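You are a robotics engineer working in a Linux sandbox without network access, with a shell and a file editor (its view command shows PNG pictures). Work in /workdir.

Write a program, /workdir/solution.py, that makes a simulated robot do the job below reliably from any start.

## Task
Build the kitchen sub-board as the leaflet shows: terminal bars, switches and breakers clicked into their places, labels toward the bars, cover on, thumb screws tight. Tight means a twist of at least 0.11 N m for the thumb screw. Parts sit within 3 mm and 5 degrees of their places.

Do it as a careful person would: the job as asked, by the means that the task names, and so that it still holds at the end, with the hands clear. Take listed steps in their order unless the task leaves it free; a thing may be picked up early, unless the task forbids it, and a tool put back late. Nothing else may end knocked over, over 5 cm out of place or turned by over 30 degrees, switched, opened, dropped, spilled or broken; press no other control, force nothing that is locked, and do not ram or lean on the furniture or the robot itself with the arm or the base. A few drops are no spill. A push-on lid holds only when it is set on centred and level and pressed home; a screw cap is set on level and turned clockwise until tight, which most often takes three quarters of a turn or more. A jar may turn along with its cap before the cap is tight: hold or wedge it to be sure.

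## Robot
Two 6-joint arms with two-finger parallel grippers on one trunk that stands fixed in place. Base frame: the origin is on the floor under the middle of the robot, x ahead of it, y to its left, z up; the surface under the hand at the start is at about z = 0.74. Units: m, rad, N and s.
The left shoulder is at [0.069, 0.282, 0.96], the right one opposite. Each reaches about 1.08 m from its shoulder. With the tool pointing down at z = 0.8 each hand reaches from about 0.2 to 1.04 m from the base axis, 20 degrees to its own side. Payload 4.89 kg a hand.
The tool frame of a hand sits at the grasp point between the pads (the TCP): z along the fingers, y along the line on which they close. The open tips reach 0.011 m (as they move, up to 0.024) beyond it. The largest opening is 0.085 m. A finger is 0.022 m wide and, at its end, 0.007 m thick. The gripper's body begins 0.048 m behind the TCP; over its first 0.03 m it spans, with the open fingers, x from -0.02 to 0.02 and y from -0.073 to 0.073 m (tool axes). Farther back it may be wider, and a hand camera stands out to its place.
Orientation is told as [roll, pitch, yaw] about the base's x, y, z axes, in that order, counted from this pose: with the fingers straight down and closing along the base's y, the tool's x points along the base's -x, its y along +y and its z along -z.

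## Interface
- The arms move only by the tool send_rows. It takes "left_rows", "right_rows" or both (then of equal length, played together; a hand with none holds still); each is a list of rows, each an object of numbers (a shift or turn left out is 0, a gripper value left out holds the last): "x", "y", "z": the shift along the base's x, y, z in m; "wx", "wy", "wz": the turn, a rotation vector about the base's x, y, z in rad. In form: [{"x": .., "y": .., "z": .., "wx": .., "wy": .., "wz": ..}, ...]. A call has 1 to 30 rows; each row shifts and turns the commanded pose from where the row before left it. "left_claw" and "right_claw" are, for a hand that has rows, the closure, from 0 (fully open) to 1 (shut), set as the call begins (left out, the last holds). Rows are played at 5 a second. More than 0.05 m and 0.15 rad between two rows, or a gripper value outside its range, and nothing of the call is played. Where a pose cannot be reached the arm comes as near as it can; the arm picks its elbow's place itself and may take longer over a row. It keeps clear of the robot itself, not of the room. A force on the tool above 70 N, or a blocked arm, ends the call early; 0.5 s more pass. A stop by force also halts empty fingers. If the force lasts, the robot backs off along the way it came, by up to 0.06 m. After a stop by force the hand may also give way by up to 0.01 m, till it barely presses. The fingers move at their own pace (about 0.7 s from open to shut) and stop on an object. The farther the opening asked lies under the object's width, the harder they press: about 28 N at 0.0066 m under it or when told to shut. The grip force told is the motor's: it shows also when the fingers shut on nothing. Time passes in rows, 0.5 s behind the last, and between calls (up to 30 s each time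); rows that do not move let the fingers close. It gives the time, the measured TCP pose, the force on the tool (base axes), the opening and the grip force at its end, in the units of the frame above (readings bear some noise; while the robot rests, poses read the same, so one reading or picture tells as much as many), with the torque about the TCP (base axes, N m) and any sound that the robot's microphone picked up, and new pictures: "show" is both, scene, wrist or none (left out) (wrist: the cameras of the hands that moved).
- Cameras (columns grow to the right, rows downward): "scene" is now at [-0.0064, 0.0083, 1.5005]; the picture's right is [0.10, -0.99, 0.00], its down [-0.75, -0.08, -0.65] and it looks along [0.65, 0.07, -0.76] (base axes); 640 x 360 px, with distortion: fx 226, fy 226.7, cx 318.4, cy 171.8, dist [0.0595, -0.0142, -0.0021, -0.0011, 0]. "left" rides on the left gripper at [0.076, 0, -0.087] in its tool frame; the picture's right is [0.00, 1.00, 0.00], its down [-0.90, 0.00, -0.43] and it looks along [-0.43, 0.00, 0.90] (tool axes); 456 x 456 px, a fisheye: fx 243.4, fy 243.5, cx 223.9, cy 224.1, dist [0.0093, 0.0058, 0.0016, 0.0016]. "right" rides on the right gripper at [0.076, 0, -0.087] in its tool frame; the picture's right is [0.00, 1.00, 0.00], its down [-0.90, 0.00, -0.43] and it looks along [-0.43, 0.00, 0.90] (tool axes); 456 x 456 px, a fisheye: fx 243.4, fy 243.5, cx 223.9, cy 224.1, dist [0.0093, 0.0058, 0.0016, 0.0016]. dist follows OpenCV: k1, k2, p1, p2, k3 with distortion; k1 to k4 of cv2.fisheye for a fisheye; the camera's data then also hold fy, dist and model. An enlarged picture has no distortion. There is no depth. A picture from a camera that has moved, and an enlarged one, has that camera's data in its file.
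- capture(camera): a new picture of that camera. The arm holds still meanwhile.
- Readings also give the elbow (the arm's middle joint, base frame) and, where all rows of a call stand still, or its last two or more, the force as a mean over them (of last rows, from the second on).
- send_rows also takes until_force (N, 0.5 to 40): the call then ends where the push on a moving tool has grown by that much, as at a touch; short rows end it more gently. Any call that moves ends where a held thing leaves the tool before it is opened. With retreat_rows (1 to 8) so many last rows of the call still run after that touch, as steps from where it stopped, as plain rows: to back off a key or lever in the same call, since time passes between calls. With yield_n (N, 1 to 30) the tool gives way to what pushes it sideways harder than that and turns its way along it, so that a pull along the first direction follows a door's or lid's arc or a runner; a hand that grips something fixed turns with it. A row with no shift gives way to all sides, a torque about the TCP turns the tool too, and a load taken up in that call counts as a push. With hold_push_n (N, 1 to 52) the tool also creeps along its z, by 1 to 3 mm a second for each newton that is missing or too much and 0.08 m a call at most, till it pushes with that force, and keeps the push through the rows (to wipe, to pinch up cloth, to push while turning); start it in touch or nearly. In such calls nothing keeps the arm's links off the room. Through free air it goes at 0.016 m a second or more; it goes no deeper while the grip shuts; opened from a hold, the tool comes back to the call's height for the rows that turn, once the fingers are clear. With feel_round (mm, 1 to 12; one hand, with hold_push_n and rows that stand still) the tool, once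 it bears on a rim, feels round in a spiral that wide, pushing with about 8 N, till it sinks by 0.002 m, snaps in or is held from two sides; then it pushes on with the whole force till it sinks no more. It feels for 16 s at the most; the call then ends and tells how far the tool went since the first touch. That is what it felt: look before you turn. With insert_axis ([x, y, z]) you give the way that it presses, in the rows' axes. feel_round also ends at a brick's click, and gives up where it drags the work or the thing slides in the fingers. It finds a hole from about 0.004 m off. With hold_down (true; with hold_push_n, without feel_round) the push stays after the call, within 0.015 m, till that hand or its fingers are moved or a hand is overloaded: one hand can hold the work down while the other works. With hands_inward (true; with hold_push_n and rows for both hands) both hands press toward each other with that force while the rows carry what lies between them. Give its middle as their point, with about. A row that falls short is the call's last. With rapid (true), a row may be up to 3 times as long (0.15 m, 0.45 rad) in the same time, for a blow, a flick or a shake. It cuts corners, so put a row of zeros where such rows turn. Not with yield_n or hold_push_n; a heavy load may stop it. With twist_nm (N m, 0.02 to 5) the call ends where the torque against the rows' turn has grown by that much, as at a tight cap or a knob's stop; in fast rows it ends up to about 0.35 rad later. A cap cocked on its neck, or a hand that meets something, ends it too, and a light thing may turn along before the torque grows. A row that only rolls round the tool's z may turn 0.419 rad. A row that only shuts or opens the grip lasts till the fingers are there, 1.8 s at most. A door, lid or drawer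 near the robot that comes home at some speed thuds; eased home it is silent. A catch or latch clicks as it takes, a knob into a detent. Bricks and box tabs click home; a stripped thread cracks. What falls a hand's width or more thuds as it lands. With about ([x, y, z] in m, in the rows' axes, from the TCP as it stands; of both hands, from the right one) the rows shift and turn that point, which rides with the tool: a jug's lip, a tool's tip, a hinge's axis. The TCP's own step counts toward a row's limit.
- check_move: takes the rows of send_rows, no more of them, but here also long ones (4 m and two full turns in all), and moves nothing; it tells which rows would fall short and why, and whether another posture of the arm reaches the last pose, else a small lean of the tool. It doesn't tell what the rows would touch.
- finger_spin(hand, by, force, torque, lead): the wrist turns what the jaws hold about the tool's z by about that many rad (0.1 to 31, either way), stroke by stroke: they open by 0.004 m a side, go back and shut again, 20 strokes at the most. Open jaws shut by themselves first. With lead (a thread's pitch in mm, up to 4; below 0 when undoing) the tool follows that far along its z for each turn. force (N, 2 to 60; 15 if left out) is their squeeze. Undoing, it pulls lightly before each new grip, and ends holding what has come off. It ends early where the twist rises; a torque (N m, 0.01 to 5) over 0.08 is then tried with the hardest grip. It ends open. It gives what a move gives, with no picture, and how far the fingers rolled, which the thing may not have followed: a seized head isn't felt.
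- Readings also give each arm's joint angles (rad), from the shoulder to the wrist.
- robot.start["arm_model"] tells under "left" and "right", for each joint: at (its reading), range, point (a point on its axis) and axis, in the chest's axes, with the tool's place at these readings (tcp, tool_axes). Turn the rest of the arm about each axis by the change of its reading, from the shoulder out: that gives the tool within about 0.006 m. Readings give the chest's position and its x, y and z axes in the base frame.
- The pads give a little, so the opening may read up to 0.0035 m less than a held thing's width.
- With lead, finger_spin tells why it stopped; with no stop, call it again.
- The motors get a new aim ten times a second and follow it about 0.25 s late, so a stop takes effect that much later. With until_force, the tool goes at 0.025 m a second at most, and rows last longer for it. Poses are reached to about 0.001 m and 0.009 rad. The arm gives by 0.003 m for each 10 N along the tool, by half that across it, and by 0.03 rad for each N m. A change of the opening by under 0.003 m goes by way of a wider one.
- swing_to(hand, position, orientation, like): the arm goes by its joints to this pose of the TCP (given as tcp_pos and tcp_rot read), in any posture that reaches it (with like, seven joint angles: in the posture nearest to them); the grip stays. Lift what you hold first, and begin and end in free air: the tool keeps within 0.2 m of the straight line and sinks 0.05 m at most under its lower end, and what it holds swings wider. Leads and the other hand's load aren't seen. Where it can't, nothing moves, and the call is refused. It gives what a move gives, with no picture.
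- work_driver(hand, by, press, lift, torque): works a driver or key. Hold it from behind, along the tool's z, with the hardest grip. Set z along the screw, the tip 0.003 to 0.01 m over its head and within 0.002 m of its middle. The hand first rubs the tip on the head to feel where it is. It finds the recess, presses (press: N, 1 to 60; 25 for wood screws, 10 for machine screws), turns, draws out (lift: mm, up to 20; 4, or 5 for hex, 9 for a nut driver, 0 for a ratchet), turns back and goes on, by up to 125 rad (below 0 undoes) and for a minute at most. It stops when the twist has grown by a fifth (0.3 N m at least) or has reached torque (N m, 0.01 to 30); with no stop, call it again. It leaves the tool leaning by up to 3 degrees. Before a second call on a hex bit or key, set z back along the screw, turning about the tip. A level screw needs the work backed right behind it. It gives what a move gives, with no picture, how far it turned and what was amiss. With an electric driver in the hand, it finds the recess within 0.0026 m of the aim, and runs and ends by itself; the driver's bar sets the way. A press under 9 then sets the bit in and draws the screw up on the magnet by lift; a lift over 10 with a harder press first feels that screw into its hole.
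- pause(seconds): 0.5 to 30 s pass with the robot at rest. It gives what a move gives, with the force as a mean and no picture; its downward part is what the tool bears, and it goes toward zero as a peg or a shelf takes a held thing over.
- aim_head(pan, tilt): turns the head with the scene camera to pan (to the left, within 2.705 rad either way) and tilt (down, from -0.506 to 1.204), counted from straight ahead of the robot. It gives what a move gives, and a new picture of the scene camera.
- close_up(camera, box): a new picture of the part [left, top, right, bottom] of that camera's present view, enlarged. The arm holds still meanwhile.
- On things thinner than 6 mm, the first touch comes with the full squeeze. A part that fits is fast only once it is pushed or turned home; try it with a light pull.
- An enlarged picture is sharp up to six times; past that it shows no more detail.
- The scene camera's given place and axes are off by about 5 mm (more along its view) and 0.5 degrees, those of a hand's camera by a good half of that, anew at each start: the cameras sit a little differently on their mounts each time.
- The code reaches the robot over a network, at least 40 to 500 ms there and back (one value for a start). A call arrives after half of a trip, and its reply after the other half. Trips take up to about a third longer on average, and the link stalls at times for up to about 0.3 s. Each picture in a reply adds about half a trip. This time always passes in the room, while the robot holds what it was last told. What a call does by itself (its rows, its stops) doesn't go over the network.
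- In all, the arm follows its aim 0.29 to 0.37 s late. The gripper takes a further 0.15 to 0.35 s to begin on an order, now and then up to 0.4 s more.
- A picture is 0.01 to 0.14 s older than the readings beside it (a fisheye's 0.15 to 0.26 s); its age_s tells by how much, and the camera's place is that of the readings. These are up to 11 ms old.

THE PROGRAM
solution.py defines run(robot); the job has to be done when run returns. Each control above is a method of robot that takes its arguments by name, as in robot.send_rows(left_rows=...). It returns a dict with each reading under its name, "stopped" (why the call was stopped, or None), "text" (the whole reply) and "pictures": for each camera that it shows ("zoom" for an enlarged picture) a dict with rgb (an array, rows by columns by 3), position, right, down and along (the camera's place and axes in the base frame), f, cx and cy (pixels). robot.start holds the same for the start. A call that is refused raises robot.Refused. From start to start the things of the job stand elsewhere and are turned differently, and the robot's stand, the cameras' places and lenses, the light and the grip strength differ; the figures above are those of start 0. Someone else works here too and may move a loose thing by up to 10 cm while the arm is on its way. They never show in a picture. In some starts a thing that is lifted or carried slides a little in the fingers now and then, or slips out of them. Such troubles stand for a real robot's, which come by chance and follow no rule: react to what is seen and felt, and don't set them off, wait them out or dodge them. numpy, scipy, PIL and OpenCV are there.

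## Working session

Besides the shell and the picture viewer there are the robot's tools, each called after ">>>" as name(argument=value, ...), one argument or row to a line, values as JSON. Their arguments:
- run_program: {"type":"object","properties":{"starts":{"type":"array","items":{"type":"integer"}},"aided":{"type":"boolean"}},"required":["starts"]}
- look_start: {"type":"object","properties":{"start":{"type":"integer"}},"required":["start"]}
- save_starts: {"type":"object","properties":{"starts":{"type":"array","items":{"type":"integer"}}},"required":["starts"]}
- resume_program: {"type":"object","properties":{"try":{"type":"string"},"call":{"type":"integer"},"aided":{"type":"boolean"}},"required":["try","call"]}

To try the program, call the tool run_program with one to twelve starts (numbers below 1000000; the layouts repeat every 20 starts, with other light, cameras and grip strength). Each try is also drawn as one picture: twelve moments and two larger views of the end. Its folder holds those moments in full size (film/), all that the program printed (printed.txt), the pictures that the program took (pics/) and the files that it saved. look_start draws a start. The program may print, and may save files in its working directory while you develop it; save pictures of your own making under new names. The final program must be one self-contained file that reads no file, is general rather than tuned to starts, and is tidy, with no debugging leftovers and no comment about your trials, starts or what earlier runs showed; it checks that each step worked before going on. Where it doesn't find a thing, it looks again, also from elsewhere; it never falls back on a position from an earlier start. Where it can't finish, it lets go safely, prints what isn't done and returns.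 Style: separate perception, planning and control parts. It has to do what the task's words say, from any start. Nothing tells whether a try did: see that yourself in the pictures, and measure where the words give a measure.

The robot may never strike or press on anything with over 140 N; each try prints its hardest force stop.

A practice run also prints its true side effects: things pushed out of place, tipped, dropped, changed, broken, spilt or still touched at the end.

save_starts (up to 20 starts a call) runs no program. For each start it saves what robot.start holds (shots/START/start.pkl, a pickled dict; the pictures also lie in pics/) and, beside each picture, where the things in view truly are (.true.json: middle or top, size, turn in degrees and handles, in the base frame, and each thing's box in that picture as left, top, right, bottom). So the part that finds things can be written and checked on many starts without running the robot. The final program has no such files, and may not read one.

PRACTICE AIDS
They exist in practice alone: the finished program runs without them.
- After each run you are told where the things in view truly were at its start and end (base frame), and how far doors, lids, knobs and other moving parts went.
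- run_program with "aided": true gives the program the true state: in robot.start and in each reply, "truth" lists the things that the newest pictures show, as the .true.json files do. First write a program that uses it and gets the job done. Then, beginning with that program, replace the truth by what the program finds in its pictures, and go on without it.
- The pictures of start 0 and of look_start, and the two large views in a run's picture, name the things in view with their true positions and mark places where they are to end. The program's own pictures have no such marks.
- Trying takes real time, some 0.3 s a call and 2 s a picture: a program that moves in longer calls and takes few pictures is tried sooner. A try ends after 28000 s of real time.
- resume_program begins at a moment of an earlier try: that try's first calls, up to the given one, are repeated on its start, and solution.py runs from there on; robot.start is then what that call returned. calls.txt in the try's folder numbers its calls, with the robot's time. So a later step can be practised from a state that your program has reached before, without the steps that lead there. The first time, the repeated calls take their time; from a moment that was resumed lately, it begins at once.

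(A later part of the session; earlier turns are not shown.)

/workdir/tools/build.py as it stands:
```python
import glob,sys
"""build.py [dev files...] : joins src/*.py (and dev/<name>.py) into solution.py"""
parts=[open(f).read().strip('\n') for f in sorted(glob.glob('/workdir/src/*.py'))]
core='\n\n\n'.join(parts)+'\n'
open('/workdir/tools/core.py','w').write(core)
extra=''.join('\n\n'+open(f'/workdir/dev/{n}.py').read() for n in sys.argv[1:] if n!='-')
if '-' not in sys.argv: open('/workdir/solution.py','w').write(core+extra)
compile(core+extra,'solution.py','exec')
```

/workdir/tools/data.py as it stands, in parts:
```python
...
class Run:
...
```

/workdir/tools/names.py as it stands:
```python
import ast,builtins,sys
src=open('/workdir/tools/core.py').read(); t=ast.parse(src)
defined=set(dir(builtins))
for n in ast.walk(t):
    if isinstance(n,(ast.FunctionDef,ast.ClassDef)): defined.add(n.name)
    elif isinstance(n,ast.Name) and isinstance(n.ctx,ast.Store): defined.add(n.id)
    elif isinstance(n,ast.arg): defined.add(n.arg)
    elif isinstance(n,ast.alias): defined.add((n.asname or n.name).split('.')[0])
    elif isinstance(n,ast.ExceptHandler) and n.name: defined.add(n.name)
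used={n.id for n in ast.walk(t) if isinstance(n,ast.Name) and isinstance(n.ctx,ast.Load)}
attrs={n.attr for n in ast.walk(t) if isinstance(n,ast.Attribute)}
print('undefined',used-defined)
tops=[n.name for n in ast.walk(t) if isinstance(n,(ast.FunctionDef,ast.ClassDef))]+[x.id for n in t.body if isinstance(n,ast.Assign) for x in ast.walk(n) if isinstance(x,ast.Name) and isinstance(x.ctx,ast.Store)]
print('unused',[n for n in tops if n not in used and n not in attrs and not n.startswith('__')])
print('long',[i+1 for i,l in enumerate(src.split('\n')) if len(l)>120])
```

```bash
cd /workdir; cat src/f_control.py
```

```text
# ======================================================================================
# Control
# ======================================================================================

ROW_KEYS = ("x", "y", "z", "wx", "wy", "wz")
STILL = np.zeros(6)
WIDE_BOX = (96, 40, 352, 296)   # the part of a hand camera's picture that the fingers leave free


def thinned(start, poses):
    """As few of the close-set poses as keep each step within a row's limits."""
    kept = [start]
    for pose, following in zip(poses, poses[1:]):
        distance, angle = apart(kept[-1], following)
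        if distance > 0.046 or angle > 0.135:
            kept.append(pose)
    return kept[1:] + poses[-1:]


class Hand:
    """One arm's hand: its readings, its camera and its motions."""

    def __init__(self, robot, name):
        self.robot, self.name = robot, name
        self.arm, self.camera = Arm(name), Camera()
        self.load = self.hold = self.width = None   # what it holds, that thing's pose in the tool, how wide
        self._read(robot.start)
        self.aim = self.pose                        # the commanded pose, from which the rows count
        picture = robot.start["pictures"].get(name) or robot.capture(camera=name)["pictures"][name]
        self.mount = inv(self.pose) @ stated_pose(picture)
        self.lens = picture["f"], np.array([picture["cx"], picture["cy"]]), picture["rgb"].shape[0]

    def _moved_to(self, pose):
        self.pose = pose
        if self.load:
            self.load.pose = pose @ self.hold

    def _read(self, reply):
        axes = Rotation.from_euler("xyz", reply[f"{self.name}_tcp_rot"]).as_matrix()
        self._moved_to(frame(axes, reply[f"{self.name}_tcp_pos"]) @ DOWN)
        self.opening = reply[f"{self.name}_opening"]
        self.pressing = np.linalg.norm(reply[f"{self.name}_force"]) > 8

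    @property
    def rig(self):
        load = self.load.shape.solids(2 * MM).at(self.hold) if self.load else None
        return Rig(self.arm, self.opening, load)

    def _send(self, steps, opening=None, **options):
        """Plays the steps as rows. Tells whether the call was stopped."""
        options[f"{self.name}_rows"] = [dict(zip(ROW_KEYS, map(float, step))) for step in steps]
        if opening is not None:
            options[f"{self.name}_claw"] = float(np.clip(1 - opening / WIDEST, 0, 1))
        try:
            reply = self.robot.send_rows(**options)
        except self.robot.Refused as refusal:
            raise Setback(f"a move was refused: {refusal}") from refusal
        self._read(reply)
        for step in steps:
            self.aim = nudge(self.aim, step)
        if "hold_push_n" in options:
            self.aim[2, 3] = self.pose[2, 3]
        self._correct_aim(bool(reply["stopped"]), np.any(steps))
        for sound in ("snap", "pop"):
            if self.load and sound in str(reply.get("heard")):
                self.load.clicked = sound == "snap"
        if self.load and (self.opening < self.width - 5 * MM or "left the tool" in str(reply["stopped"])):
            self.width = self.opening
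            if self.opening < 2 * MM or reply["stopped"]:
                self.load.lose()
                self.load = None
            raise Setback("it slipped in the fingers")
        return bool(reply["stopped"])

    def _correct_aim(self, stopped, has_moved):
        """The arm scatters about its aim and gives under load, so a reading corrects the aim only in part,
        unless the rows were cut short."""
        scatter = step_between(self.aim, self.pose)
        fell_short = np.linalg.norm(scatter[:3]) > 6 * MM or np.linalg.norm(scatter[3:]) > 0.03
        if stopped or not self.pressing:
            self.aim = nudge(self.aim, scatter * (1 if stopped or fell_short else 0.2 * has_moved))

    def _play(self, poses, rest, **options):
        steps = [step_between(a, b) for a, b in zip([self.aim, *poses], poses)]
        return self._send(steps + [STILL] * rest, **options)

    def follow(self, waypoints):
        """Goes through the waypoints in free air and comes to rest."""
        stops = [self.aim, *waypoints]
        poses = [pose for a, b in zip(stops, stops[1:]) if max(apart(a, b)) > 1e-4
                 for pose in thinned(a, self.arm.sweep(a, b))]
        while poses:
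            now, poses = line(self.aim, poses[0], 0.049, 0.148) + poses[1:24], poses[24:]
            self._play(now, 0 if poses else 3)
            if apart(self.pose, now[-1])[0] > 0.012:
                raise Setback("the arm fell short")

    def feel(self, goal, force, length=5 * MM):
        """Goes straight to the goal unless the push grows by the force. Tells whether it did."""
        distance, angle = apart(self.aim, goal)
        poses = line(self.aim, goal, max(length, distance / 28), max(0.04, angle / 28))
        return self._play(poses, 0, until_force=force)

    def press(self, z, force):
        """Pushes straight down with the force, towards the height z, and then takes the pressure off."""
        if not self.feel(shift(z=z - (4 + 0.7 * force) * MM - self.aim[2, 3]) @ self.aim, force, 0.15 * MM * force):
            self._play(line(self.aim, self.pose, 5 * MM), 1)

    def jiggle(self):
        """Lets the load sink under a light push while the hand draws small circles."""
        circles = [shift(*apply(turn(Z * k * np.pi / 3), X * 1.2 * MM)) @ self.aim for k in range(23)]
        self._play([*circles, self.aim], 0, hold_push_n=1.5, insert_axis=[0, 0, -1])

    def spread(self, opening):
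        """Sets the fingers to an opening; what they held is let go."""
        self.load = None
        if abs(opening - self.opening) > 1.5 * MM:
            self._send([STILL] * 2, opening)

    def take(self, part, width):
        """Shuts the fingers on the part."""
        before = self.opening
        if self._send([STILL] * 3, 0.0):    # a stop halts the fingers
            self._send([STILL] * 3, 0.0)
        if abs(self.opening - width) > 2.5 * MM:
            self.spread(before)
            raise Setback("the fingers did not shut on it as planned")
        self.load, self.hold, self.width = part, inv(self.pose) @ part.pose, width

    def roll_to(self, goal, opening, pace=0.4, **options):
        """Sets the fingers, then rolls the hand about its own axis to the goal. Tells whether it was stopped."""
        angle = step_between(self.aim, goal)[3:] @ goal[:3, 2]
        count = int(abs(angle) / pace) + 1
        rolls = [np.r_[0, 0, 0, goal[:3, 2] * angle / count]] * count
        return self._send([STILL, step_between(self.aim, goal @ turn(-Z * angle)), *rolls], opening, **options)

    def stroke(self, middle, angle, width, twist, pace):
        """Turns a knob clockwise by one stroke. Tells whether it took the twist."""
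        self.roll_to(middle @ turn(-Z * angle / 2), width + 2 * RELEASE_GAP)
        return self.roll_to(middle @ turn(Z * angle / 2), 0.0, pace, twist_nm=twist)

    def look(self, points=None):
        """A picture of the points, or a wide one."""
        box = WIDE_BOX
        if points is not None:
            f, centre, size = self.lens
            local = apply(inv(self.pose @ self.mount), points)
            pixels = centre + f * unit(local[:, :2]) * np.arctan2(np.hypot(*local[:, :2].T), local[:, 2])[:, None]
            low, high = np.clip([pixels.min(0), pixels.max(0)], 50, size - 50)
            half = max((high - low).max() / 2, 38)
            middle = np.clip((low + high) / 2, half + 30, size - half - 30)
            box = np.clip([*(middle - half), *(middle + half)], 0, size)
        picture = self.robot.close_up(camera=self.name, box=[int(side) for side in box])["pictures"]["zoom"]
        self._moved_to(stated_pose(picture) @ inv(self.mount))
        return View(picture, self.camera, [(hand_shape(self.opening), self.pose)])


class Head:
    def __init__(self, robot):
        self.robot, self.camera = robot, Camera()

    def look(self, pan, tilt):
        whole = self.robot.aim_head(pan=pan, tilt=tilt)["pictures"]["scene"]
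        centre, half = np.array([whole["cx"], whole["cy"]]), whole["f"] * np.array([0.62, 0.35])
        box = np.clip([centre - half, centre + half], 0, whole["rgb"].shape[1::-1])
        reply = self.robot.close_up(camera="scene", box=[int(side) for side in box.ravel()])
        return View(reply["pictures"]["zoom"], self.camera)
```

```bash
cd /workdir; cat src/g_job.py
```

```text
# ======================================================================================
# The job
# ======================================================================================

STATIONS = {"left": ((0.58, 0.22), (0.81, 0.22), (0.81, 0.56), (0.58, 0.56)),
            "right": ((0.58, -0.12), (0.81, -0.12), (0.81, -0.46), (0.58, -0.46))}
MORE_STATIONS = {"left": ((0.42, 0.3), (0.7, 0.05), (0.7, 0.4), (0.7, 0.72), (0.42, 0.6)),
                 "right": ((0.42, -0.1), (0.7, -0.29), (0.7, -0.62), (0.42, -0.45))}
STATION_HEIGHT = 0.35
SIDE_STEPS = ((-0.1, 0), (0.01, 0.12), (0.01, -0.12))
# For calibration: how the hand leans forward and outward, its roll, and where the box is in the camera's frame.
SQUINTS = ((0, 0, 0, (0, -0.04, 0.22)), (0, 0, 1.7, (0.12, -0.08, 0.26)), (0, 0.4, 0.8, (0, -0.05, 0.36)),
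           (0.4, 0, 0, (0, -0.13, 0.25)), (0, 0, -1.7, (-0.12, -0.08, 0.26)), (0, -0.4, -0.8, (0, -0.03, 0.24)),
           (0, 0, 2.6, (0, -0.04, 0.3)), (-0.3, 0, 0, (0, -0.04, 0.3)))
# Where one push after another aims, in mm from the seat along the box's x and y.
AIMS = ((0, 0), (0.7, 0), (-0.7, 0), (0, 0.7), (0, -0.7), (0, 0), (1.5, 0), (-1.5, 0), (1, 0.8), (-1, -0.8),
        (1, -0.8), (-1, 0.8), (0, 0), (2, 0.5), (-2, -0.5), (0, 1.4), (0, -1.4), (2, -0.5), (-2, 0.5), (0, 0))
TRIES = 4
TIGHT, MOST_STROKES = 0.17, 60


def around(thing, pose, border):
    """The corners of a box around the thing at this pose, with a border at its sides."""
    corners = apply(pose, thing.shape.corners)
    low, high = corners.min(0) - (border, border, 0), corners.max(0) + (border, border, 0)
    return np.array(list(itertools.product(*zip(low, high))))


class Job:
    def __init__(self, robot):
        self.scene = Scene()
        self.head = Head(robot)
        self.hands = {name: Hand(robot, name) for name in STATIONS}
        self.has_stock = False
        self.tight = []                     # the thumb screws that have taken the twist
        self.shunned = defaultdict(list)    # for each part, the tool poses at which grasps have failed
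        self.taken_from = None              # where the part in the hand lay

    # ---- getting about

    def travel(self, hand, goal):
        hand.follow(route(hand.rig, hand.aim, goal, self.scene, self.scene.obstacles(hand.load)))

    def hover(self, hand, pose):
        """Brings the hand to travelling height over the pose, or as near to that as is free."""
        self.travel(hand, perch(hand.rig, pose, self.scene, self.scene.obstacles(hand.load)))

    def station(self, x, y, height=STATION_HEIGHT):
        return shift(x, y, self.scene.table_z + height) @ DOWN

    def park(self, hand):
        goal = self.station(0.42, 0.64 * hand.arm.side)
        if apart(hand.pose, goal)[0] > 0.02:
            self.travel(hand, goal)

    def use(self, name):
        """That hand, once the other is out of its way."""
        for other in self.hands.values():
            if other.name != name:
                self.park(other)
        return self.hands[name]

    def hand_for(self, place):
        """The hand that is to look at a place: the one on that side or, near the middle, the one that is nearer."""
        return self.use(min(self.hands.values(), key=lambda hand: 0.2 * np.linalg.norm(hand.pose[:3, 3] - place)
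                            - hand.arm.side * (place[1] - 0.04)).name)

    # ---- looking

    def survey(self, stations):
        """Wide pictures from the stations."""
        views = []
        for name, places in stations.items():
            for x, y in places:
                hand = self.use(name)
                self.hover(hand, self.station(x, y))
                hand.spread(WIDEST)
                views.append(hand.look())
        return views

    def inspect(self, points, sides=3):
        """Enlarged pictures of the points, from so many sides."""
        middle, views = points.mean(0), []
        hand = self.hand_for(middle)
        for dx, dy in SIDE_STEPS[:sides]:
            self.hover(hand, self.station(max(middle[0] + dx, 0.36), middle[1] + dy, 0.26))
            hand.spread(WIDEST)
            views.append(hand.look(points))
        return views

    def locate(self, thing, views, thorough=False):
        """Notes the thing's pose, or None. A part that is not plain from the views is inspected."""
        scene = self.scene
        if not isinstance(thing, Part):
            scene.search(thing, views)
            return
        for fit in scene.candidates(thing, views, thorough):
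            thing.pose = fit.pose
            if fit.weight > SURE_FIT:
                return
            close = self.inspect(around(thing, thing.pose, 0.03), 3 if thorough else 1)
            fit = scene.best_fit_at(thing, scene.sights(close, thing), thing.middle[:2], thorough)
            if fit.weight > GOOD_FIT:
                thing.pose = fit.pose
                scene.track(thing, close + views, GOOD_FIT)
                return
        thing.pose = None

    def find(self, thing):
        """Looks for a thing that is not where it was: around its last place, then all over the table."""
        thing.lose()
        views = []
        if thing.last_place is not None:
            guess = resting(thing.shape, Z, 0, np.r_[thing.last_place[:2], self.scene.table_z])
            views = self.inspect(around(thing, guess, 0.11))
        for stations, thorough in (({}, False), ({}, True), (STATIONS, False), (MORE_STATIONS, False), ({}, True)):
            views += self.survey(stations)
            if views:
                self.locate(thing, views, thorough)
            if thing.pose is not None:
                return
        raise Setback(f"the {thing.name} is not to be found")

    def calibrate(self, name):
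        """Finds how a hand's camera sits, from pictures of the box taken at several angles and distances."""
        scene, box, views = self.scene, self.scene.box, []
        if box.pose is None:
            self.find(box)
        hand = self.use(name)
        for forward, outward, roll, seen_at in SQUINTS:
            side = hand.arm.side
            pose = hand.arm.pose_at(box.middle, unit(np.array([forward, outward * side, -1])), roll)
            pose = shift(*(box.middle - apply(pose @ hand.mount, seen_at))) @ pose
            if len(views) < 6 and hand.rig.slack([pose], scene.obstacles(), 0.03) > 0.015:
                self.travel(hand, pose)
                views.append(hand.look(apply(box.pose, box.shape.corners)))
        if not scene.calibrate(hand.camera, views):
            raise Setback("the pictures of the box do not agree")

    def take_stock(self):
        """Surveys the table, calibrates both hand cameras and finds everything."""
        scene = self.scene = Scene()
        views = self.survey(STATIONS)
        for hand in self.hands.values():
            self.park(hand)
        head_views = [self.head.look(pan, 0.62) for pan in (0.2, -0.3)]
        for camera in (self.head.camera, *(hand.camera for hand in self.hands.values())):
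            camera.balance([view for view in views + head_views if view.camera is camera], scene.table_z)
        scene.measure_table(views)
        scene.search(scene.box, views, rough=True)
        for stand in scene.stands:
            scene.search_stand(stand, views + head_views)
        for name in self.hands:
            self.calibrate(name)
        scene.sharpen_stands(views)
        for thing in sorted(scene.parts, key=lambda part: part.colour in ("slate", "dark")) + scene.boards:
            self.locate(thing, views)
        scene.search_block(views)
        self.has_stock = True

    def check_part(self, hand, part, border):
        """Brings a loose part's pose up to date. Tells whether it is still where it was."""
        before = part.pose
        if not self.scene.track(part, [hand.look(around(part, before, border))], keep_height=part.is_round):
            self.find(part)
        distance, angle = apart(before, part.pose)
        return distance < 4 * MM and angle * part.shape.radius < 4 * MM

    def check_hold(self, hand):
        """Measures how the part sits in the fingers. Tells whether it could be made out."""
        part = hand.load
        found = self.scene.track_held(part, hand.look(around(part, part.pose, 6 * MM)), hand.pose)
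        hand.hold = inv(hand.pose) @ part.pose
        return found

    def check_box(self, hand, part, border):
        """Measures where the box is, by the surroundings of the part's seat. Tells whether it is still where it was."""
        scene, before = self.scene, self.scene.box.pose
        if not any(scene.track(scene.box, [hand.look(around(part, before @ part.seat, b))]) for b in (border, 0.15)):
            raise Setback("the box is not where it was")
        return apart(before, scene.box.pose)[0] < 4 * MM

    def check_fitted(self):
        """Inspects the fitted parts that can still be got at. Those out of their seats count as loose again."""
        scene, box = self.scene, self.scene.box
        covered = any(part.mouth for part in scene.fitted)
        parts = [part for part in scene.fitted if (part.is_round or not covered) and part not in self.tight]
        views = self.inspect(around(box, box.pose, 0)) if parts else []
        scene.track(box, views)
        for part in parts:
            scene.detach(part)
            if not scene.track(part, views, GOOD_FIT if part.is_round else POOR_FIT):
                part.lose()
            elif scene.is_seated(part):
                scene.join(part)

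    # ---- handling

    def grasp(self, part):
        """Takes hold of the part where it is. Returns the hand and the plan. Grasps that fail are shunned."""
        shunned = self.shunned[part]
        if part.pose is None:
            self.find(part)
        if part.is_round and not self.scene.track(part, self.inspect(around(part, part.pose, 0.02)), SURE_FIT):
            self.find(part)
        for _ in range(4):
            plan = Planner(self.scene, part, [hand.arm for hand in self.hands.values()]).first_transfer(shunned)
            hand = self.use(plan.arm.name)
            ready = plan.tool @ shift(z=-standoff(part, plan.tool, plan.opening))
            self.hover(hand, part.pose @ ready)
            hand.spread(plan.opening)
            if self.check_part(hand, part, 0.035):
                self.travel(hand, part.pose @ ready)
                if self.check_part(hand, part, 0.012):
                    break
        else:
            raise Setback("it is never where it was seen last")
        grip = part.pose @ plan.tool
        shunned.append(grip)
        hand.feel(part.pose @ ready @ shift(z=6 * MM), 4)
        if hand.feel(grip, 4) and apart(hand.pose, grip)[0] > 3 * MM:
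            hand.follow([part.pose @ ready])
            raise Setback("a finger met something on the way down")
        self.taken_from, part.clicked = part.pose, False
        hand.take(part, plan.width)
        hand.hold = squared(hand.hold, inv(plan.tool))
        shunned.pop()
        return hand, plan

    def lift(self, hand):
        if hand.feel(shift(z=0.025) @ hand.aim, 8):
            self.let_go(hand)
            raise Setback("it is stuck where it lies")

    def let_go(self, hand):
        """Opens the fingers a little and draws the hand back from the part."""
        part, opening = hand.load, hand.width + 2 * RELEASE_GAP
        back = standoff(part, inv(hand.hold), opening)
        hand.spread(opening)
        hand.follow([hand.aim @ shift(z=-back)])

    def set_down(self, hand, targets=()):
        """Sets what the hand holds down at one of the targets, or else at any free place."""
        scene, part = self.scene, hand.load
        self.hover(hand, hand.aim)
        self.check_hold(hand)
        tool, obstacles = inv(hand.hold), scene.obstacles(part)
        others = [turned_around(part, *rest) for rest in itertools.product(part.rests, free_places(scene, part))]
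        for group in (targets, *others, [self.taken_from]):
            upright = [target for target in group if lean(target @ tool) < MOST_LEAN + 0.2]
            choice = best_put(hand.arm, upright, tool, hand.width, obstacles)
            if choice:
                goal = choice[1] @ tool
                self.travel(hand, shift(z=0.015) @ goal)
                hand.feel(shift(z=-5 * MM) @ goal, 3, 3 * MM)
                self.let_go(hand)
                return
        raise Setback("there is no place to set it down")

    def seated_tool(self, hand, seat):
        """Where the tool is once its load sits at this seat, if the hand has room there."""
        goal = self.scene.box.pose @ seat @ inv(hand.hold)
        if Rig(hand.arm, hand.width).slack([goal], self.scene.obstacles(hand.load)) < -3 * MM:
            raise Setback("held as it is, the hand has no room at the seat")
        return goal

    def check_load(self, hand, border):
        """Measures the hold and the box. Tells whether both are about as they were."""
        before = hand.hold
        if not self.check_hold(hand):
            raise Setback("it does not sit in the fingers as it should")
        return self.check_box(hand, hand.load, border) and apart(before, hand.hold)[0] < 4 * MM

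    def insert(self, hand, seat):
        """Brings the hand's load over its seat and pushes it home."""
        part, box = hand.load, self.scene.box
        for _ in range(3):
            self.hover(hand, self.seated_tool(hand, seat))
            if self.check_load(hand, 0.07):
                break
        start = shift(*box.pose[:3, :3] @ part.lead_in) @ self.seated_tool(hand, seat)
        self.travel(hand, shift(z=max(0.0, hand.aim[2, 3] - start[2, 3])) @ start)
        for attempt in range(len(AIMS)):
            met = hand.feel(start, 4)
            if met:
                hand.follow([shift(z=6 * MM) @ hand.aim])
            steady = self.check_load(hand, 0.04)
            goal = self.seated_tool(hand, seat)
            if steady and not met and self.push_home(hand, goal, attempt):
                return
            start = shift(*box.pose[:3, :3] @ part.lead_in) @ goal
            start[2, 3] = start[2, 3] if met else goal[2, 3] + part.lead_in[2]
        raise Setback("it does not go into its seat")

    def push_home(self, hand, goal, attempt):
        """One push from over the seat. Tells whether the part went home; if not, it is lifted again.
        Later attempts aim a little to one side or another."""
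        part = hand.load
        goal = shift(*self.scene.box.pose[:3, :2] @ AIMS[attempt] * MM) @ goal
        hand.feel(shift(z=min(part.lead_in[2], hand.aim[2, 3] - goal[2, 3])) @ goal, 4, 2 * MM)
        if (self.ease_in if part.mouth else self.click_in)(hand, goal[2, 3]):
            return True
        hand.feel(shift(z=goal[2, 3] + part.lead_in[2] - hand.aim[2, 3]) @ hand.aim, 7, 2 * MM)
        return False

    @staticmethod
    def click_in(hand, z):
        """Pushes the hand down to the height z. Tells whether its load has clicked in or bears a light pull."""
        part = hand.load
        for force in (part.push, 1.3 * part.push):
            hand.press(z, force)
            if part.clicked:
                return hand.pose[2, 3] - z < 2.5 * MM
        if hand.pose[2, 3] - z < 1.2 * MM and hand.feel(shift(z=5 * MM) @ hand.aim, 3, 0.3 * MM):
            hand.press(z, part.push)
            part.clicked = True
        return part.clicked

    @staticmethod
    def ease_in(hand, z):
        """Lowers the hand to the height z, jiggling the load once it is guided. Tells whether it got there."""
        hand.press(z, hand.load.push)
        for _ in range(3):
            if 2.5 * MM < hand.pose[2, 3] - z < hand.load.mouth:
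                hand.jiggle()
        return hand.pose[2, 3] - z <= 2.5 * MM

    def fit(self, part):
        """Takes the part to its seat, if need be by way of other places, and checks it there."""
        scene = self.scene
        if not (scene.is_seated(part) and (part.mouth or part.clicked)):
            hand, plan = self.grasp(part)
            for _ in range(3):
                if not plan.to_seat:
                    self.lift(hand)
                    self.set_down(hand, [plan.target])
                    hand, plan = self.grasp(part)
            if not plan.to_seat:
                self.let_go(hand)
                raise Setback("setting it down does not bring it nearer to its seat")
            if scene.is_seated(part, above=9 * MM):
                seat = scene.seat_of(part, part.pose)
                home = self.push_home(hand, self.seated_tool(hand, seat), 0)
            else:
                seat, home = scene.seat_of(part, plan.target), False
            if not home:
                self.lift(hand)
                self.insert(hand, seat)
            self.let_go(hand)
            hand.spread(max(hand.opening, 0.06))
            view = hand.look(around(part, scene.box.pose @ part.seat, 0.04))
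            if not (scene.track(scene.box, [view]) and scene.track(part, [view]) and scene.is_seated(part)):
                raise Setback("it is not in its seat")
        scene.join(part)

    def tighten(self, screw):
        """Runs a thumb screw down, stroke by stroke, until it takes the twist that makes it tight."""
        scene, box = self.scene, self.scene.box
        arm, tool = plan_turning(scene, screw, [hand.arm for hand in self.hands.values()])
        hand = self.use(arm.name)
        for height in (0.09, 0.025):
            self.travel(hand, shift(z=height) @ box.pose @ tool)
            hand.spread(SCREW_HEAD + 2 * RELEASE_GAP)
            self.check_box(hand, screw, 0.07)
        grip = box.pose @ tool
        hand.feel(shift(z=0.02) @ grip, 4)
        if hand.feel(grip, 4) and apart(hand.pose, grip)[0] > 3 * MM:
            raise Setback("a finger met something on the way down")
        try:
            for _ in range(MOST_STROKES):
                if hand.stroke(grip, STROKE, SCREW_HEAD, TIGHT, 0.2):
                    if all(hand.stroke(grip, 0.35, SCREW_HEAD, TIGHT, 0.04) for _ in range(2)):
                        self.tight.append(screw)
                        return
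            raise Setback("it does not get tight")
        finally:
            hand.roll_to(grip, SCREW_HEAD + 2 * RELEASE_GAP)
            hand.follow([shift(z=0.03) @ hand.aim])

    # ---- the whole

    def free_hands(self):
        for hand in self.hands.values():
            if hand.load and hand.feel(shift(z=0.02) @ hand.aim, 7, 2 * MM):
                self.let_go(hand)
            if hand.load:
                self.set_down(hand)
            self.hover(hand, hand.aim)

    def recover(self):
        """Frees both hands and brings the scene up to date."""
        scene = self.scene
        self.free_hands()
        views = self.survey(STATIONS)
        for thing in (scene.box, *scene.loose):
            if thing.pose is not None and not scene.track(thing, views, GOOD_FIT if thing.is_round else FAIR_FIT):
                thing.lose()
        if scene.box.pose is None:
            self.find(scene.box)
        self.check_fitted()
        for part in scene.loose:
            if part.pose is None and part.last_place is not None:
                self.find(part)

    def steps_left(self):
        """The steps that are not done, in their order: what each is called, how it is done, and to what."""
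        return ([(f"fitting the {part.name}", self.fit, part) for part in self.scene.loose]
                + [(f"tightening the {screw.name}", self.tighten, screw)
                   for screw in self.scene.parts if screw.is_round and screw not in self.tight])

    def build(self):
        """Does one step after the other. After a setback it sees how things stand and goes on from there."""
        setbacks, upset = Counter(), False
        while self.steps_left():
            what, step, part = self.steps_left()[0]
            try:
                if not self.has_stock:
                    self.take_stock()
                elif upset:
                    self.recover()
                else:
                    step(part)
                upset = False
            except Setback as setback:
                print(f"{what}: {setback}")
                setbacks[what] += 1
                upset = True
                if setbacks[what] >= TRIES:
                    raise

    def withdraw(self):
        """Sets down what is still held and takes the hands away."""
        try:
            self.free_hands()
            for hand in self.hands.values():
                self.park(hand)
        except Setback as setback:
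            print(f"taking the hands away: {setback}")


def run(robot):
    job = Job(robot)
    try:
        job.build()
    except Setback as reason:
        print(f"Given up: {reason}")
    job.withdraw()
    undone = [what for what, *_ in job.steps_left()]
    print("Not done: " + "; ".join(undone) if undone else "The sub-board is built.")
```

```bash
cd /workdir; cat dev/log.py dev/torq.py dev/drop.py; cat tools/data.py tools/lg.sh
```

```text
import pickle, time, traceback, os
LOG = dict(views=[], truth={}, t=0.0, n=globals().get('RESUME_N', 0), job=None, wall=time.time(), cpu=time.process_time())
def say(*a):
    with open('log.txt', 'a') as f:
        print('%3d %5.0f' % (LOG['n'], LOG['t']), *a, file=f)
def r1(v, k=1e3, n=1): return '[' + ' '.join('%.*f' % (n, x * k) for x in np.ravel(v)) + ']'
TRUE = {'back box': 'sub-board back box', 'cover': 'sub-board cover', 'main switch': 'red main switch', 'trip switch': 'grey trip switch', 'hob breaker': 'purple hob breaker', 'oven breaker': 'orange oven breaker', 'socket breaker': 'teal socket breaker', 'light breaker': 'yellow light breaker', 'first thumb screw': 'thumb screw', 'second thumb screw': 'thumb screw'}
def versus(name, shape, pose):
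    if pose is None: return 'None'
    m = apply(pose, shape.middle if name != 'back box' else (0, 0, 0.0355)); yaw = np.degrees(np.arctan2(pose[1, 0], pose[0, 0])); tilt = np.degrees(np.arccos(np.clip(pose[2, 2], -1, 1)))
    s = '%s y%.1f t%.1f' % (r1(m), yaw, tilt)
    ts = LOG['truth'].get(TRUE.get(name, name))
    if ts:
        t = min(ts, key=lambda t: np.linalg.norm(m - t['centre']))
        s += ' | true d%s y%.0f t%.0f' % (r1(m - t['centre']), t['yaw'], t['tilt'])
    return s
class Spy:
    def __init__(self, robot):
        self._r = robot; self.start = robot.start; self.Refused = robot.Refused; self._truth(robot.start)
    def _truth(self, o):
        t = o.get('truth') or []; t = t if isinstance(t, list) else t.get('things', [])
        if t:
            LOG['truth'] = {}
            for k in t:
                if 'size' in k: LOG['truth'].setdefault(k['name'], []).append(k)
    def __getattr__(self, name):
        f = getattr(self._r, name)
        def call(**k):
            o = f(**k); LOG['n'] += 1; LOG['t'] = o.get('t', LOG['t']); self._truth(o)
            if name in ('send_rows', 'finger_spin'):
                h = k.get('hand') or ('left' if 'left_rows' in k else 'right')
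                opts = {a: (round(b, 2) if isinstance(b, float) else b) for a, b in k.items() if not a.endswith('rows') and a != 'hand'}
                if opts or o.get('stopped') or o.get('heard') or LOG.get('all'):
                    say('   ', h[0], len(k.get(h + '_rows', [])), opts, r1(o[h + '_tcp_pos']), 'F', r1(o[h + '_force'], 1, 0), 'Tz %.2f' % o[h + '_wrist_torque'][2], 'w%.1f' % (o[h + '_opening'] * 1e3), 'g%.0f' % o[h + '_gripper_force'], str(o.get('stopped') or '').replace(' (%s hand)' % h, '').replace('stopped in row ', '').replace('the force on the tool', 'F')[:int(LOG.get('w', 40))], o.get('heard') or '')
            return o
        return call
def wrap(owner, name, after=None, before=None):
    get = (lambda: owner[name]) if isinstance(owner, dict) else (lambda: getattr(owner, name))
    f = get()
    def g(*a, **k):
        if before: before(*a, **k)
        t0 = time.process_time()
        try: r = f(*a, **k)
        except Setback as e:
            if not getattr(e, 'said', 0): say('!!', name, e); e.said = 1
            raise
        if after: after(r, time.process_time() - t0, *a, **k)
        return r
    if isinstance(owner, dict): owner[name] = g
    else: setattr(owner, name, g)
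def name_of(shape):
    s = LOG['job'].scene
    return next((t.name for t in [s.box, *s.parts, *s.stands, *s.boards, s.block] if t.shape is shape), '?')
def fit_text(f, shape): return 'e%.2f c%.2f s%.1f %s' % (f.edges, f.colours, f.seen, versus(name_of(shape), shape, f.pose))
def keep_view(v, dt, who, *a):
    job = LOG['job']; s = job.scene; v.number = len(LOG['views'])
    hand = getattr(who, 'name', 'scene')
    if hand != 'scene':
        pass
    LOG['views'].append(dict(n=LOG['n'], hand=hand, png=cv2.imencode('.png', v.rgb.astype(np.uint8))[1], stated=v.stated, f=v.f, centre=v.centre, tool=getattr(who, 'pose', None), opening=getattr(who, 'opening', None),
        load=getattr(getattr(who, 'load', None), 'name', None), before={t.name: t.pose for t in s.known()}, fitted=[p.name for p in s.fitted], truth=LOG['truth'], fits=[]))
def said_fit(f, dt, sights, shape, *a, **k):
    ns = [s.view.number for s in sights]
    for n in ns: LOG['views'][n]['fits'].append((name_of(shape), f.pose, f.edges, f.colours))
    say('  see', name_of(shape)[:9], 'v%s' % (ns[0] if len(ns) == 1 else len(ns) * '*'), fit_text(f, shape))
def said_plan(p, dt, planner, *a, **k):
    part = planner.part
    t = part.pose @ p.tool
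    say('  plan', p.arm.name, 'seat' if p.to_seat else 'DOWN at ' + r1(p.target[:3, 3], n=0), 'w%.0f/%.0f' % (p.width * 1e3, p.opening * 1e3), 'tcp', r1(p.tool[:3, 3], n=0), 'z', r1(p.tool[:3, 2], 1, 2), 'lean %.2f/%.2f' % (lean(t), lean(p.target @ p.tool)), 'roll %.1f/%.1f' % (p.arm.roll(t), p.arm.roll(p.target @ p.tool)), '%.0fs' % dt)
G = globals()
wrap(Hand, 'look', keep_view); wrap(Head, 'look', keep_view)
wrap(G, 'follow_up', said_fit); wrap(Planner, 'first_transfer', said_plan); wrap(G, 'route')
wrap(Scene, 'best_fit_at', lambda f, dt, s, th, sights, spot, thorough=False, *a, **k: say('  spot', th.name[:9], 'T' * thorough, r1(spot, n=0), 'v%d-%d' % (min(x.view.number for x in sights), max(x.view.number for x in sights)), fit_text(f, th.shape), '%.0fs' % dt))
wrap(Scene, 'search_block', lambda f, dt, s, *a: say('  block', fit_text(f, s.block.shape)))
wrap(Scene, 'calibrate', lambda ok, dt, s, cam, vs: say('  cal', ok, len(vs), r1(step_between(frame(), cam.correction)), versus('back box', s.box.shape, s.box.pose)))
wrap(Scene, 'track_held', lambda ok, dt, s, part, v, tool: say('  held', ok, r1(step_between(part._before, part.pose)[:3] @ tool[:3, :3]), r1(step_between(part._before, part.pose)[3:] @ tool[:3, :3], n=0)), lambda s, part, v, tool: setattr(part, '_before', part.pose))
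wrap(Scene, 'join', lambda ok, dt, s, part: part.pose is not None and say('  JOIN', part.name, r1(step_between(s.seat_of(part, part.pose), inv(s.box.pose) @ part.pose))))
wrap(Job, 'push_home', lambda ok, dt, j, hand, goal, *a: say('  push', ok, r1(step_between(goal, hand.pose))))
wrap(Hand, 'press', lambda r, dt, h, z, f: say('  pressed %.1f' % ((h.pose[2, 3] - z) * 1e3), r1(step_between(h.load.seat, inv(LOG['job'].scene.box.pose) @ h.load.pose)[:3])))
for n in ('grasp', 'insert', 'set_down', 'recover', 'find', 'check_load', 'tighten', 'fit', 'calibrate'):
    if hasattr(Job, n): wrap(Job, n, before=(lambda n: lambda *a, **k: say(' ', n.upper(), getattr(a[-1], 'name', '')))(n) if n in ('set_down', 'recover', 'find') else None)
def save_state(job, tag):
    s = job.scene
    state = dict(poses={t.name: t.pose for t in [s.box, *s.parts, *s.stands, *s.boards, s.block]}, fitted=[p.name for p in s.fitted], table_z=s.table_z, cams={n: (h.camera.correction, h.camera.table) for n, h in job.hands.items()}, head=job.head.camera.table, mounts={n: h.mount for n, h in job.hands.items()})
    LOG.setdefault('states', {})[LOG['n']] = (tag, state)
for n in ('fit', 'tighten'): wrap(Job, n, before=(lambda n: lambda j, p: (say('==', n.replace('fit', 'fitt') + 'ing the', p.name), save_state(j, n + ' ' + p.name)))(n))
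wrap(Job, 'recover', lambda r, dt, j: say('  recovered; loose', [p.name[:5] for p in j.scene.loose]))
wrap(Planner, 'first_transfer', before=lambda *a: save_state(LOG['job'], 'plan'))
_init = Job.__init__
def _job_init(self, robot):
    LOG['job'] = self; _init(self, robot)
    if 'RESUME' in G:
        st = pickle.loads(bytes.fromhex(RESUME)); s = self.scene; s.table_z = st['table_z']
        for t in [s.box, *s.parts, *s.stands, *s.boards, s.block]: t.pose = None if st['poses'][t.name] is None else np.array(st['poses'][t.name])
        for p in s.parts:
            if p.name in st['fitted']: s.join(p)
        for n, h in self.hands.items(): h.camera.correction, h.camera.table = map(np.array, st['cams'][n])
        self.has_stock = True
Job.__init__ = _job_init
_run = run
def run(robot):
    try: _run(Spy(robot))
    except Exception:
        say(traceback.format_exc()); print('crash')
    finally:
        save_state(LOG['job'], 'end'); say('cpu %.0f wall %.0f' % (time.process_time() - LOG['cpu'], time.time() - LOG['wall']))
        pickle.dump({k: v for k, v in LOG.items() if k != 'job'}, open('log.pkl', 'wb'))
def _yaw(hand, screw):
    o = hand.robot.capture(camera=hand.name)
    m = apply(LOG['job'].scene.box.pose @ screw.seat, (0, 0, 0))
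    ts = LOG['truth'].get('thumb screw') or []
    t = min(ts, key=lambda t: np.hypot(*(m[:2] - t['centre'][:2]))) if ts else None
    b = (LOG['truth'].get('sub-board back box') or [dict(yaw=None)])[0]
    return '%s box %s' % ((t['yaw'], t['foot_top_z']) if t and np.hypot(*(m[:2] - t['centre'][:2])) < 0.02 else None, b['yaw'])
def _tq(hand, n=3):
    v = []
    for _ in range(n):
        o = hand.robot._r.send_rows(**{hand.name + '_rows': [{'x': 0.0}] * 3}); v.append(o[hand.name + '_wrist_torque'][2])
    return r1(v, 1, 2) + ' F' + r1(o[hand.name + '_force'], 1, 1) + ' w%.1f' % (o[hand.name + '_opening'] * 1e3)
def _probe(self, screw):
    arm, tool = plan_turning(self.scene, screw, [h.arm for h in self.hands.values()]); hand = self.use(arm.name); grip = self.scene.box.pose @ tool
    say('P top', _yaw(hand, screw)); hand.feel(grip, 4); say('P start', _yaw(hand, screw), _tq(hand))
    ang = lambda: 'hand %.1f' % np.degrees(step_between(grip, hand.pose)[5])
    op = SCREW_HEAD + 5 * MM
    for a in (-0.6, -0.4, -0.2, 0, 0.2):
        hand.roll_to(grip @ turn(Z * a), op); hand._send([STILL] * 2, 0.0); say('P close at', ang(), _yaw(hand, screw), _tq(hand, 2))
        hand._send([STILL] * 2, op)
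    say('P opened', _yaw(hand, screw))
    hand.roll_to(grip, op); hand._send([STILL] * 2, 0.0)
    for d in [0.03] * 5 + [-0.03] * 8 + [-0.06] * 6 + [0.06] * 4 + [0.03] * 8 + [0.06] * 6:
        o = hand.robot._r.send_rows(**{hand.name + '_rows': [dict(wz=-d), dict(x=0.0), dict(x=0.0), dict(x=0.0)]}); hand._read(o)
        say('P step %.2f' % d, ang(), _yaw(hand, screw), 'Tz %.2f' % o[hand.name + '_wrist_torque'][2], _tq(hand, 2), o.get('heard') or '')
    hand.aim = hand.pose; hand.roll_to(grip, op); say('P end', _yaw(hand, screw)); hand.follow([shift(z=0.03) @ hand.aim])
_tighten = Job.tighten
def _tighten_probe(self, screw):
    _tighten(self, screw)
    if LOG.get('probe') and screw is self.scene.parts[-1]:
        for s in self.scene.parts[:-3:-1]:
            arm, tool = plan_turning(self.scene, s, [h.arm for h in self.hands.values()]); hand = self.use(arm.name)
            self.travel(hand, shift(z=0.03) @ self.scene.box.pose @ tool); hand.spread(SCREW_HEAD + 5 * MM); _probe(self, s)
Job.tighten = _tighten_probe
_hover = Job.hover
DROPPED = {}
def _hover_drop(self, hand, pose):
    _hover(self, hand, pose)
    part = hand.load
    if part and not LOG.get('probe') and part.name not in DROPPED and np.hypot(*(part.middle - self.scene.box.middle)[:2]) < 0.11 and abs(hand.aim[2, 3] - pose[2, 3]) > 0.03:
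        DROPPED[part.name] = True
        if RNG.random() < 0.4:
            dx, dy = RNG.normal(0, 0.035, 2)
            hand.follow([shift(dx, dy, 0) @ hand.aim]); say('!! DROP', part.name, r1(part.middle, n=0))
            hand.spread(hand.width + 0.008); hand._send([STILL] * 4); part.lose()
            raise Setback('dropped on purpose')
Job.hover = _hover_drop
_steps = Job.steps_left
SKIP = []
Job.steps_left = lambda self: [s for s in _steps(self) if s[2].name not in SKIP]
_build0 = Job.build
def _build_skip(self):
    while self.steps_left():
        try: _build0(self)
        except Setback:
            p = self.steps_left()[0][2]; say('!! SKIP', p.name); print('SKIP', p.name); SKIP.append(p.name)
            if p.mouth or len(SKIP) > 1: return
            if p.pose is None: p.last_place = None
            self.free_hands()
Job.build = _build_skip
_run3 = run
def run(robot):
    global RNG
    t = next(k for k in robot.start['truth'] if 'back box' in k['name'])
    RNG = np.random.default_rng(int(robot.start['pictures']['scene']['rgb'].sum()))
    LOG['probe'] = any(abs(t['centre'][0] - x) < 0.002 and abs(t['centre'][1] - y) < 0.002 for x, y in PROBES)
    _run3(robot)
PROBES = [(0.554, 0.074), (0.553, 0.068)]
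import sys,glob,pickle,time
sys.path.insert(0,'/workdir/tools')
import core
from core import *
np.set_printoptions(precision=2,suppress=True,linewidth=170)
NAMES={'sub-board back box':'back box','sub-board cover':'cover','red main switch':'main switch','grey trip switch':'trip switch','purple hob breaker':'hob breaker','orange oven breaker':'oven breaker','teal socket breaker':'socket breaker','yellow light breaker':'light breaker','sub-board leaflet':'leaflet stand'}
def load(d):
    log,truth,start=pickle.load(open(d+'/log.pkl','rb'))
    cams={k:Camera() for k in('left','right','scene')}; views=[]
    for l in log:
        h=l['hand']; parts=[]
        if h!='scene':
            r=l['read']; parts=[(hand_shape(0.085),frame(Rotation.from_euler('xyz',r[h+'_tcp_rot']).as_matrix(),r[h+'_tcp_pos'])@DOWN)]
        views.append(View(l['pic'],cams[h],parts))
    for c in cams.values(): c.balance([v for v in views if v.camera is c],0.74)
    import os
    if os.path.exists(d+'/cal.pkl'):
        for h,c in pickle.load(open(d+'/cal.pkl','rb')).items(): cams[h].correction=c
    T={}
    for t in truth:
        n=NAMES.get(t['name'],t['name'])
        if n=='thumb screw':
            n='first thumb screw' if 'first thumb screw' not in T or np.linalg.norm(np.subtract(T['first thumb screw']['centre'],t['centre']))<0.015 else 'second thumb screw'
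        if n=='sub-board parts board': n='first board' if t['size'][2]>0.02 else 'second board'; t=dict(t,centre=[*t['centre'][:2],0.7445])
        T[n]=t
    if 'first board' in T:
        t=T['first board']; T['block']=dict(t,centre=apply(shift(*t['centre'][:2],0.74)@turn(Z*np.radians(t['yaw'])),screw_block().shape.middle))
    return views,cams,T
def everything(s): return [s.box,*s.stands,*s.boards,s.block,*s.parts]
def true_pose(th,t):
    R=turn(Z*np.radians(t['yaw']))
    return shift(*(np.array(t['centre'])-apply(R,th.shape.middle)))@R
def draw(view,things,img=None,col=(0,255,0),k=2):
    if img is None: img=cv2.resize(np.clip(view.rgb,0,255).astype(np.uint8),None,fx=k,fy=k,interpolation=cv2.INTER_CUBIC)
    for th in things:
        if th.pose is None: continue
        o=Outline(Sight(view,[t for t in things if t is not th and t.pose is not None and 'board' not in t.name]),th.shape,th.pose)
        for p,pl in zip(view.project(apply(th.pose,o.points)),o.plain):
            x,y=np.round((p+0.5)*k-0.5).astype(int)
            if 0<=y<img.shape[0] and 0<=x<img.shape[1]: img[y,x]=col if pl else (255,0,255)
    return img
def labels(view,things,step=2):
    g=np.dstack(np.meshgrid(*(np.arange(0,n,step) for n in view.size))); D=np.full(g.shape[:2],np.inf); L=np.full(g.shape[:2],'table',object)
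    for shape,pose,ok in [(s,p,False) for s,p in view.robot_parts]+things:
        c=view.project(apply(pose,shape.corners)); m=((g>=c.min(0))&(g<=c.max(0))).all(2)
        if not m.any(): continue
        d,p=view.cast(shape,pose,g[m])[:2]; near=d<D[m]; idx=tuple(i[near] for i in np.nonzero(m))
        D[idx]=d[near]; L[idx]=shape.colours[p[near]] if ok else 'x'
    return L
class Run:
    def __init__(self,tag):
        self.d=tag if '/' in str(tag) else sorted(glob.glob('/workdir/runs/*_start%s'%tag))[-1]
        self.L=pickle.load(open(self.d+'/log.pkl','rb')); self.V=self.L['views']; self.end=self.L['states'][max(self.L['states'])][1]
        self.cams={h:Camera(*c) for h,c in self.end['cams'].items()}; self.cams['scene']=Camera(table=self.end['head'])
    def view(self,i):
        r=self.V[i]; S=r['stated']
        pic=dict(rgb=cv2.imdecode(r['png'],1),right=S[:3,0],down=S[:3,1],along=S[:3,2],position=S[:3,3],f=r['f'],cx=r['centre'][0]-PIXEL_OFFSET[0],cy=r['centre'][1]-PIXEL_OFFSET[1])
        return View(pic,self.cams[r['hand']],[] if r['tool'] is None else [(hand_shape(r['opening']),r['tool'])])
    def scene(self,i,after=True):
        r=self.V[i]; s=Scene(); s.table_z=self.end['table_z']; P=dict(r['before'])
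        if after: P.update({n:p for n,p,*_ in r['fits']})
        for t in everything(s): t.pose=P.get(t.name)
        for p in s.parts:
            if p.name in r['fitted']: s.join(p)
        return s
    def truth(self,i): return {NAMES.get(k,k):v for k,v in self.V[i]['truth'].items()}
    def show(self,idx,k=1,cols=4,overlay=True):
        ims=[]
        for i in idx:
            v=self.view(i); s=self.scene(i); im=draw(v,[t for t in s.known() if 'stand' not in t.name] if overlay else [],k=k); im=cv2.resize(im,(456*k,456*k)) if im.shape[:2]!=(456*k,456*k) else im
            cv2.putText(im,str(i),(4,16),0,0.5,(255,255,0),1); ims.append(im)
        cols=min(cols,len(ims)); ims+=[ims[0]*0]*(-len(ims)%cols)
        cv2.imwrite('/workdir/view/a.png',np.vstack([np.hstack(ims[j:j+cols]) for j in range(0,len(ims),cols)])[...,::-1])
def state_scene(R,what):
    st=next(v[1] for n,v in R.L['states'].items() if what in v[0]); s=Scene(); s.table_z=st['table_z']
    for t in everything(s): t.pose=st['poses'][t.name]
    for p in s.parts:
        if p.name in st['fitted']: s.join(p)
    return s
def part(s,n): return next(t for t in everything(s) if n in t.name)
def top_map(scenes,extra=(),k=0.55):
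    ims=[]
    for j,s in enumerate(scenes):
        im=np.full((int(1000*k),int(1700*k),3),255,np.uint8)
        px=lambda P:np.int32(np.c_[(0.9-P[:,1])*1000*k,(1.25-P[:,0])*1000*k])
        for t in [*s.boards,s.block,*s.stands,s.box,*s.loose]:
            if t.pose is None: continue
            for sp in t.shape.spans:
                P=apply(t.pose,np.array(list(itertools.product(*sp)))); cv2.polylines(im,[cv2.convexHull(px(P))],True,(200,0,0) if isinstance(t,Part) else (120,120,120),1)
            cv2.putText(im,t.name[:6],tuple(map(int,px(t.middle[None])[0])),0,0.35,(0,0,200),1)
        for S in (extra[j] if extra else ()):
            for p,h in zip(S.poses,S.half):
                P=apply(p,np.array(list(itertools.product(*zip(-h,h))))); cv2.polylines(im,[cv2.convexHull(px(P))],True,(0,160,0),1)
        ims.append(im)
    ims+=[ims[0]*0+255]*(len(ims)%2 if len(ims)>1 else 0)
    cv2.imwrite('/workdir/view/a.png',np.vstack([np.hstack(ims[i:i+2]) for i in range(0,len(ims),2)]))
#!/bin/bash
# lg.sh RUN from to [nosee]
awk -v a=$2 -v b=$3 '$1>=a && $1<=b' /workdir/runs/$1*/log.txt | { if [ -n "$4" ]; then grep -v "  see \|  spot"; else cat; fi; } | sed -E "s/'(left|right)_claw'/c/; s/'twist_nm'/tw/; s/'until_force'/uf/; s/'hold_push_n'/hp/; s/F changed by as much as was asked; t/STOP/; s/ +/ /g; s/ Tz [-0-9.]+//; s/^ //" | cut -c1-150
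```

```bash
cd /workdir; export OMP_NUM_THREADS=1 OPENBLAS_NUM_THREADS=1; python tools/build.py log torq drop; python tools/names.py; cd tools; (time python tplan.py 0 4) 2>&1 | tail -30; ls ../runs | tail -30
```

```text
undefined set()
unused []
long []
== 0 108s
  green te: l w14/28 l0.1/0.0 c1.2 4s
  trip swi: r DOWN[0.43 0.02] up0 w45/59 l0.1/0.0 c0.2 18s > r DOWN[0.46 0.04] up1 w45/59 l0.8/0.8 c1.5 1s > r w45/59 l0.0/0.0 c0.1 0s
  first th: l w18/25 l0.1/0.0 c2.4 35s
  second t: l w18/32 l0.2/0.0 c0.7 2s
== 4 83s
  blue ter: l w60/74 l0.3/0.3 c2.6 6s
  green te: l w14/28 l0.1/0.0 c1.2 4s
  first th: l DOWN[0.59 0.28] up0 w18/32 l0.1/0.0 c1.2 13s > l w18/32 l0.8/0.8 c4.2 5s
  second t: l w18/32 l0.9/0.8 c4.4 5s

real	3m13.390s
user	3m11.757s
sys	0m0.701s
020_start402
021_start500
021_start502
021_start503
021_start504
021_start506
021_start507
021_start509
021_start512
021_start513
021_start515
021_start516
021_start517
022_start520
022_start522
022_start523
022_start524
022_start526
022_start527
022_start529
022_start532
022_start533
022_start535
022_start536
022_start537
023_start526
023_start533
023_start536
024_start536
025_start536
```

```bash
cd /workdir/tools; export OMP_NUM_THREADS=1 OPENBLAS_NUM_THREADS=1; cat > /tmp/t1.py <<'E'
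from data import *
R=Run('../runs/022_start524')
for i in range(150,min(175,len(R.V))):
    r=R.V[i]; print(i,r['n'],r['hand'],r['load'],len(r['fitted']),[ (f[0][:8],round(f[2],2),round(f[3],2)) for f in r['fits']][:3])
E
PYTHONPATH=. python /tmp/t1.py
```

```text
Traceback (most recent call last):
  File "/tmp/t1.py", line 1, in <module>
    from data import *
  File "/workdir/tools/data.py", line 3, in <module>
    import core
  File "/workdir/tools/core.py", line 12, in <module>
    import cv2
ModuleNotFoundError: No module named 'cv2'
```

```bash
cd /workdir/tools; export OMP_NUM_THREADS=1 OPENBLAS_NUM_THREADS=1; cp /tmp/t1.py t1.py; python t1.py
```

```text
150 456 left None 10 [('back box', np.float64(0.7), np.float64(0.68)), ('second t', np.float64(0.55), np.float64(0.63))]
151 458 left None 10 []
152 460 left None 10 []
153 464 right None 10 [('back box', np.float64(0.7), np.float64(0.68)), ('second t', np.float64(0.55), np.float64(0.63))]
154 466 right None 10 [('back box', np.float64(0.7), np.float64(0.68)), ('second t', np.float64(0.55), np.float64(0.63))]
155 468 right None 10 []
156 470 right None 10 []
157 472 right None 10 [('second t', np.float64(0.59), np.float64(0.71))]
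158 474 right None 10 [('second t', np.float64(0.59), np.float64(0.71))]
159 476 right None 10 [('second t', np.float64(0.59), np.float64(0.71))]
160 479 right None 10 [('second t', np.float64(0.65), np.float64(0.69))]
161 481 right None 10 [('second t', np.float64(0.7), np.float64(0.7))]
162 489 left None 10 [('back box', np.float64(0.69), np.float64(0.69)), ('second t', np.float64(0.57), np.float64(0.63))]
163 491 left None 10 [('back box', np.float64(0.69), np.float64(0.69)), ('second t', np.float64(0.57), np.float64(0.63))]
164 493 left None 10 []
165 495 left None 10 []
166 499 right None 10 [('back box', np.float64(0.69), np.float64(0.69)), ('second t', np.float64(0.57), np.float64(0.63))]
167 501 right None 10 [('back box', np.float64(0.69), np.float64(0.69)), ('second t', np.float64(0.57), np.float64(0.63))]
168 503 right None 10 []
169 505 right None 10 []
170 507 right None 10 [('second t', np.float64(0.62), np.float64(0.69))]
171 509 right None 10 [('second t', np.float64(0.62), np.float64(0.69))]
172 511 right None 10 [('second t', np.float64(0.62), np.float64(0.69))]
173 514 right None 10 [('second t', np.float64(0.53), np.float64(0.59))]
174 516 right None 10 [('second t', np.float64(0.62), np.float64(0.61))]
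```

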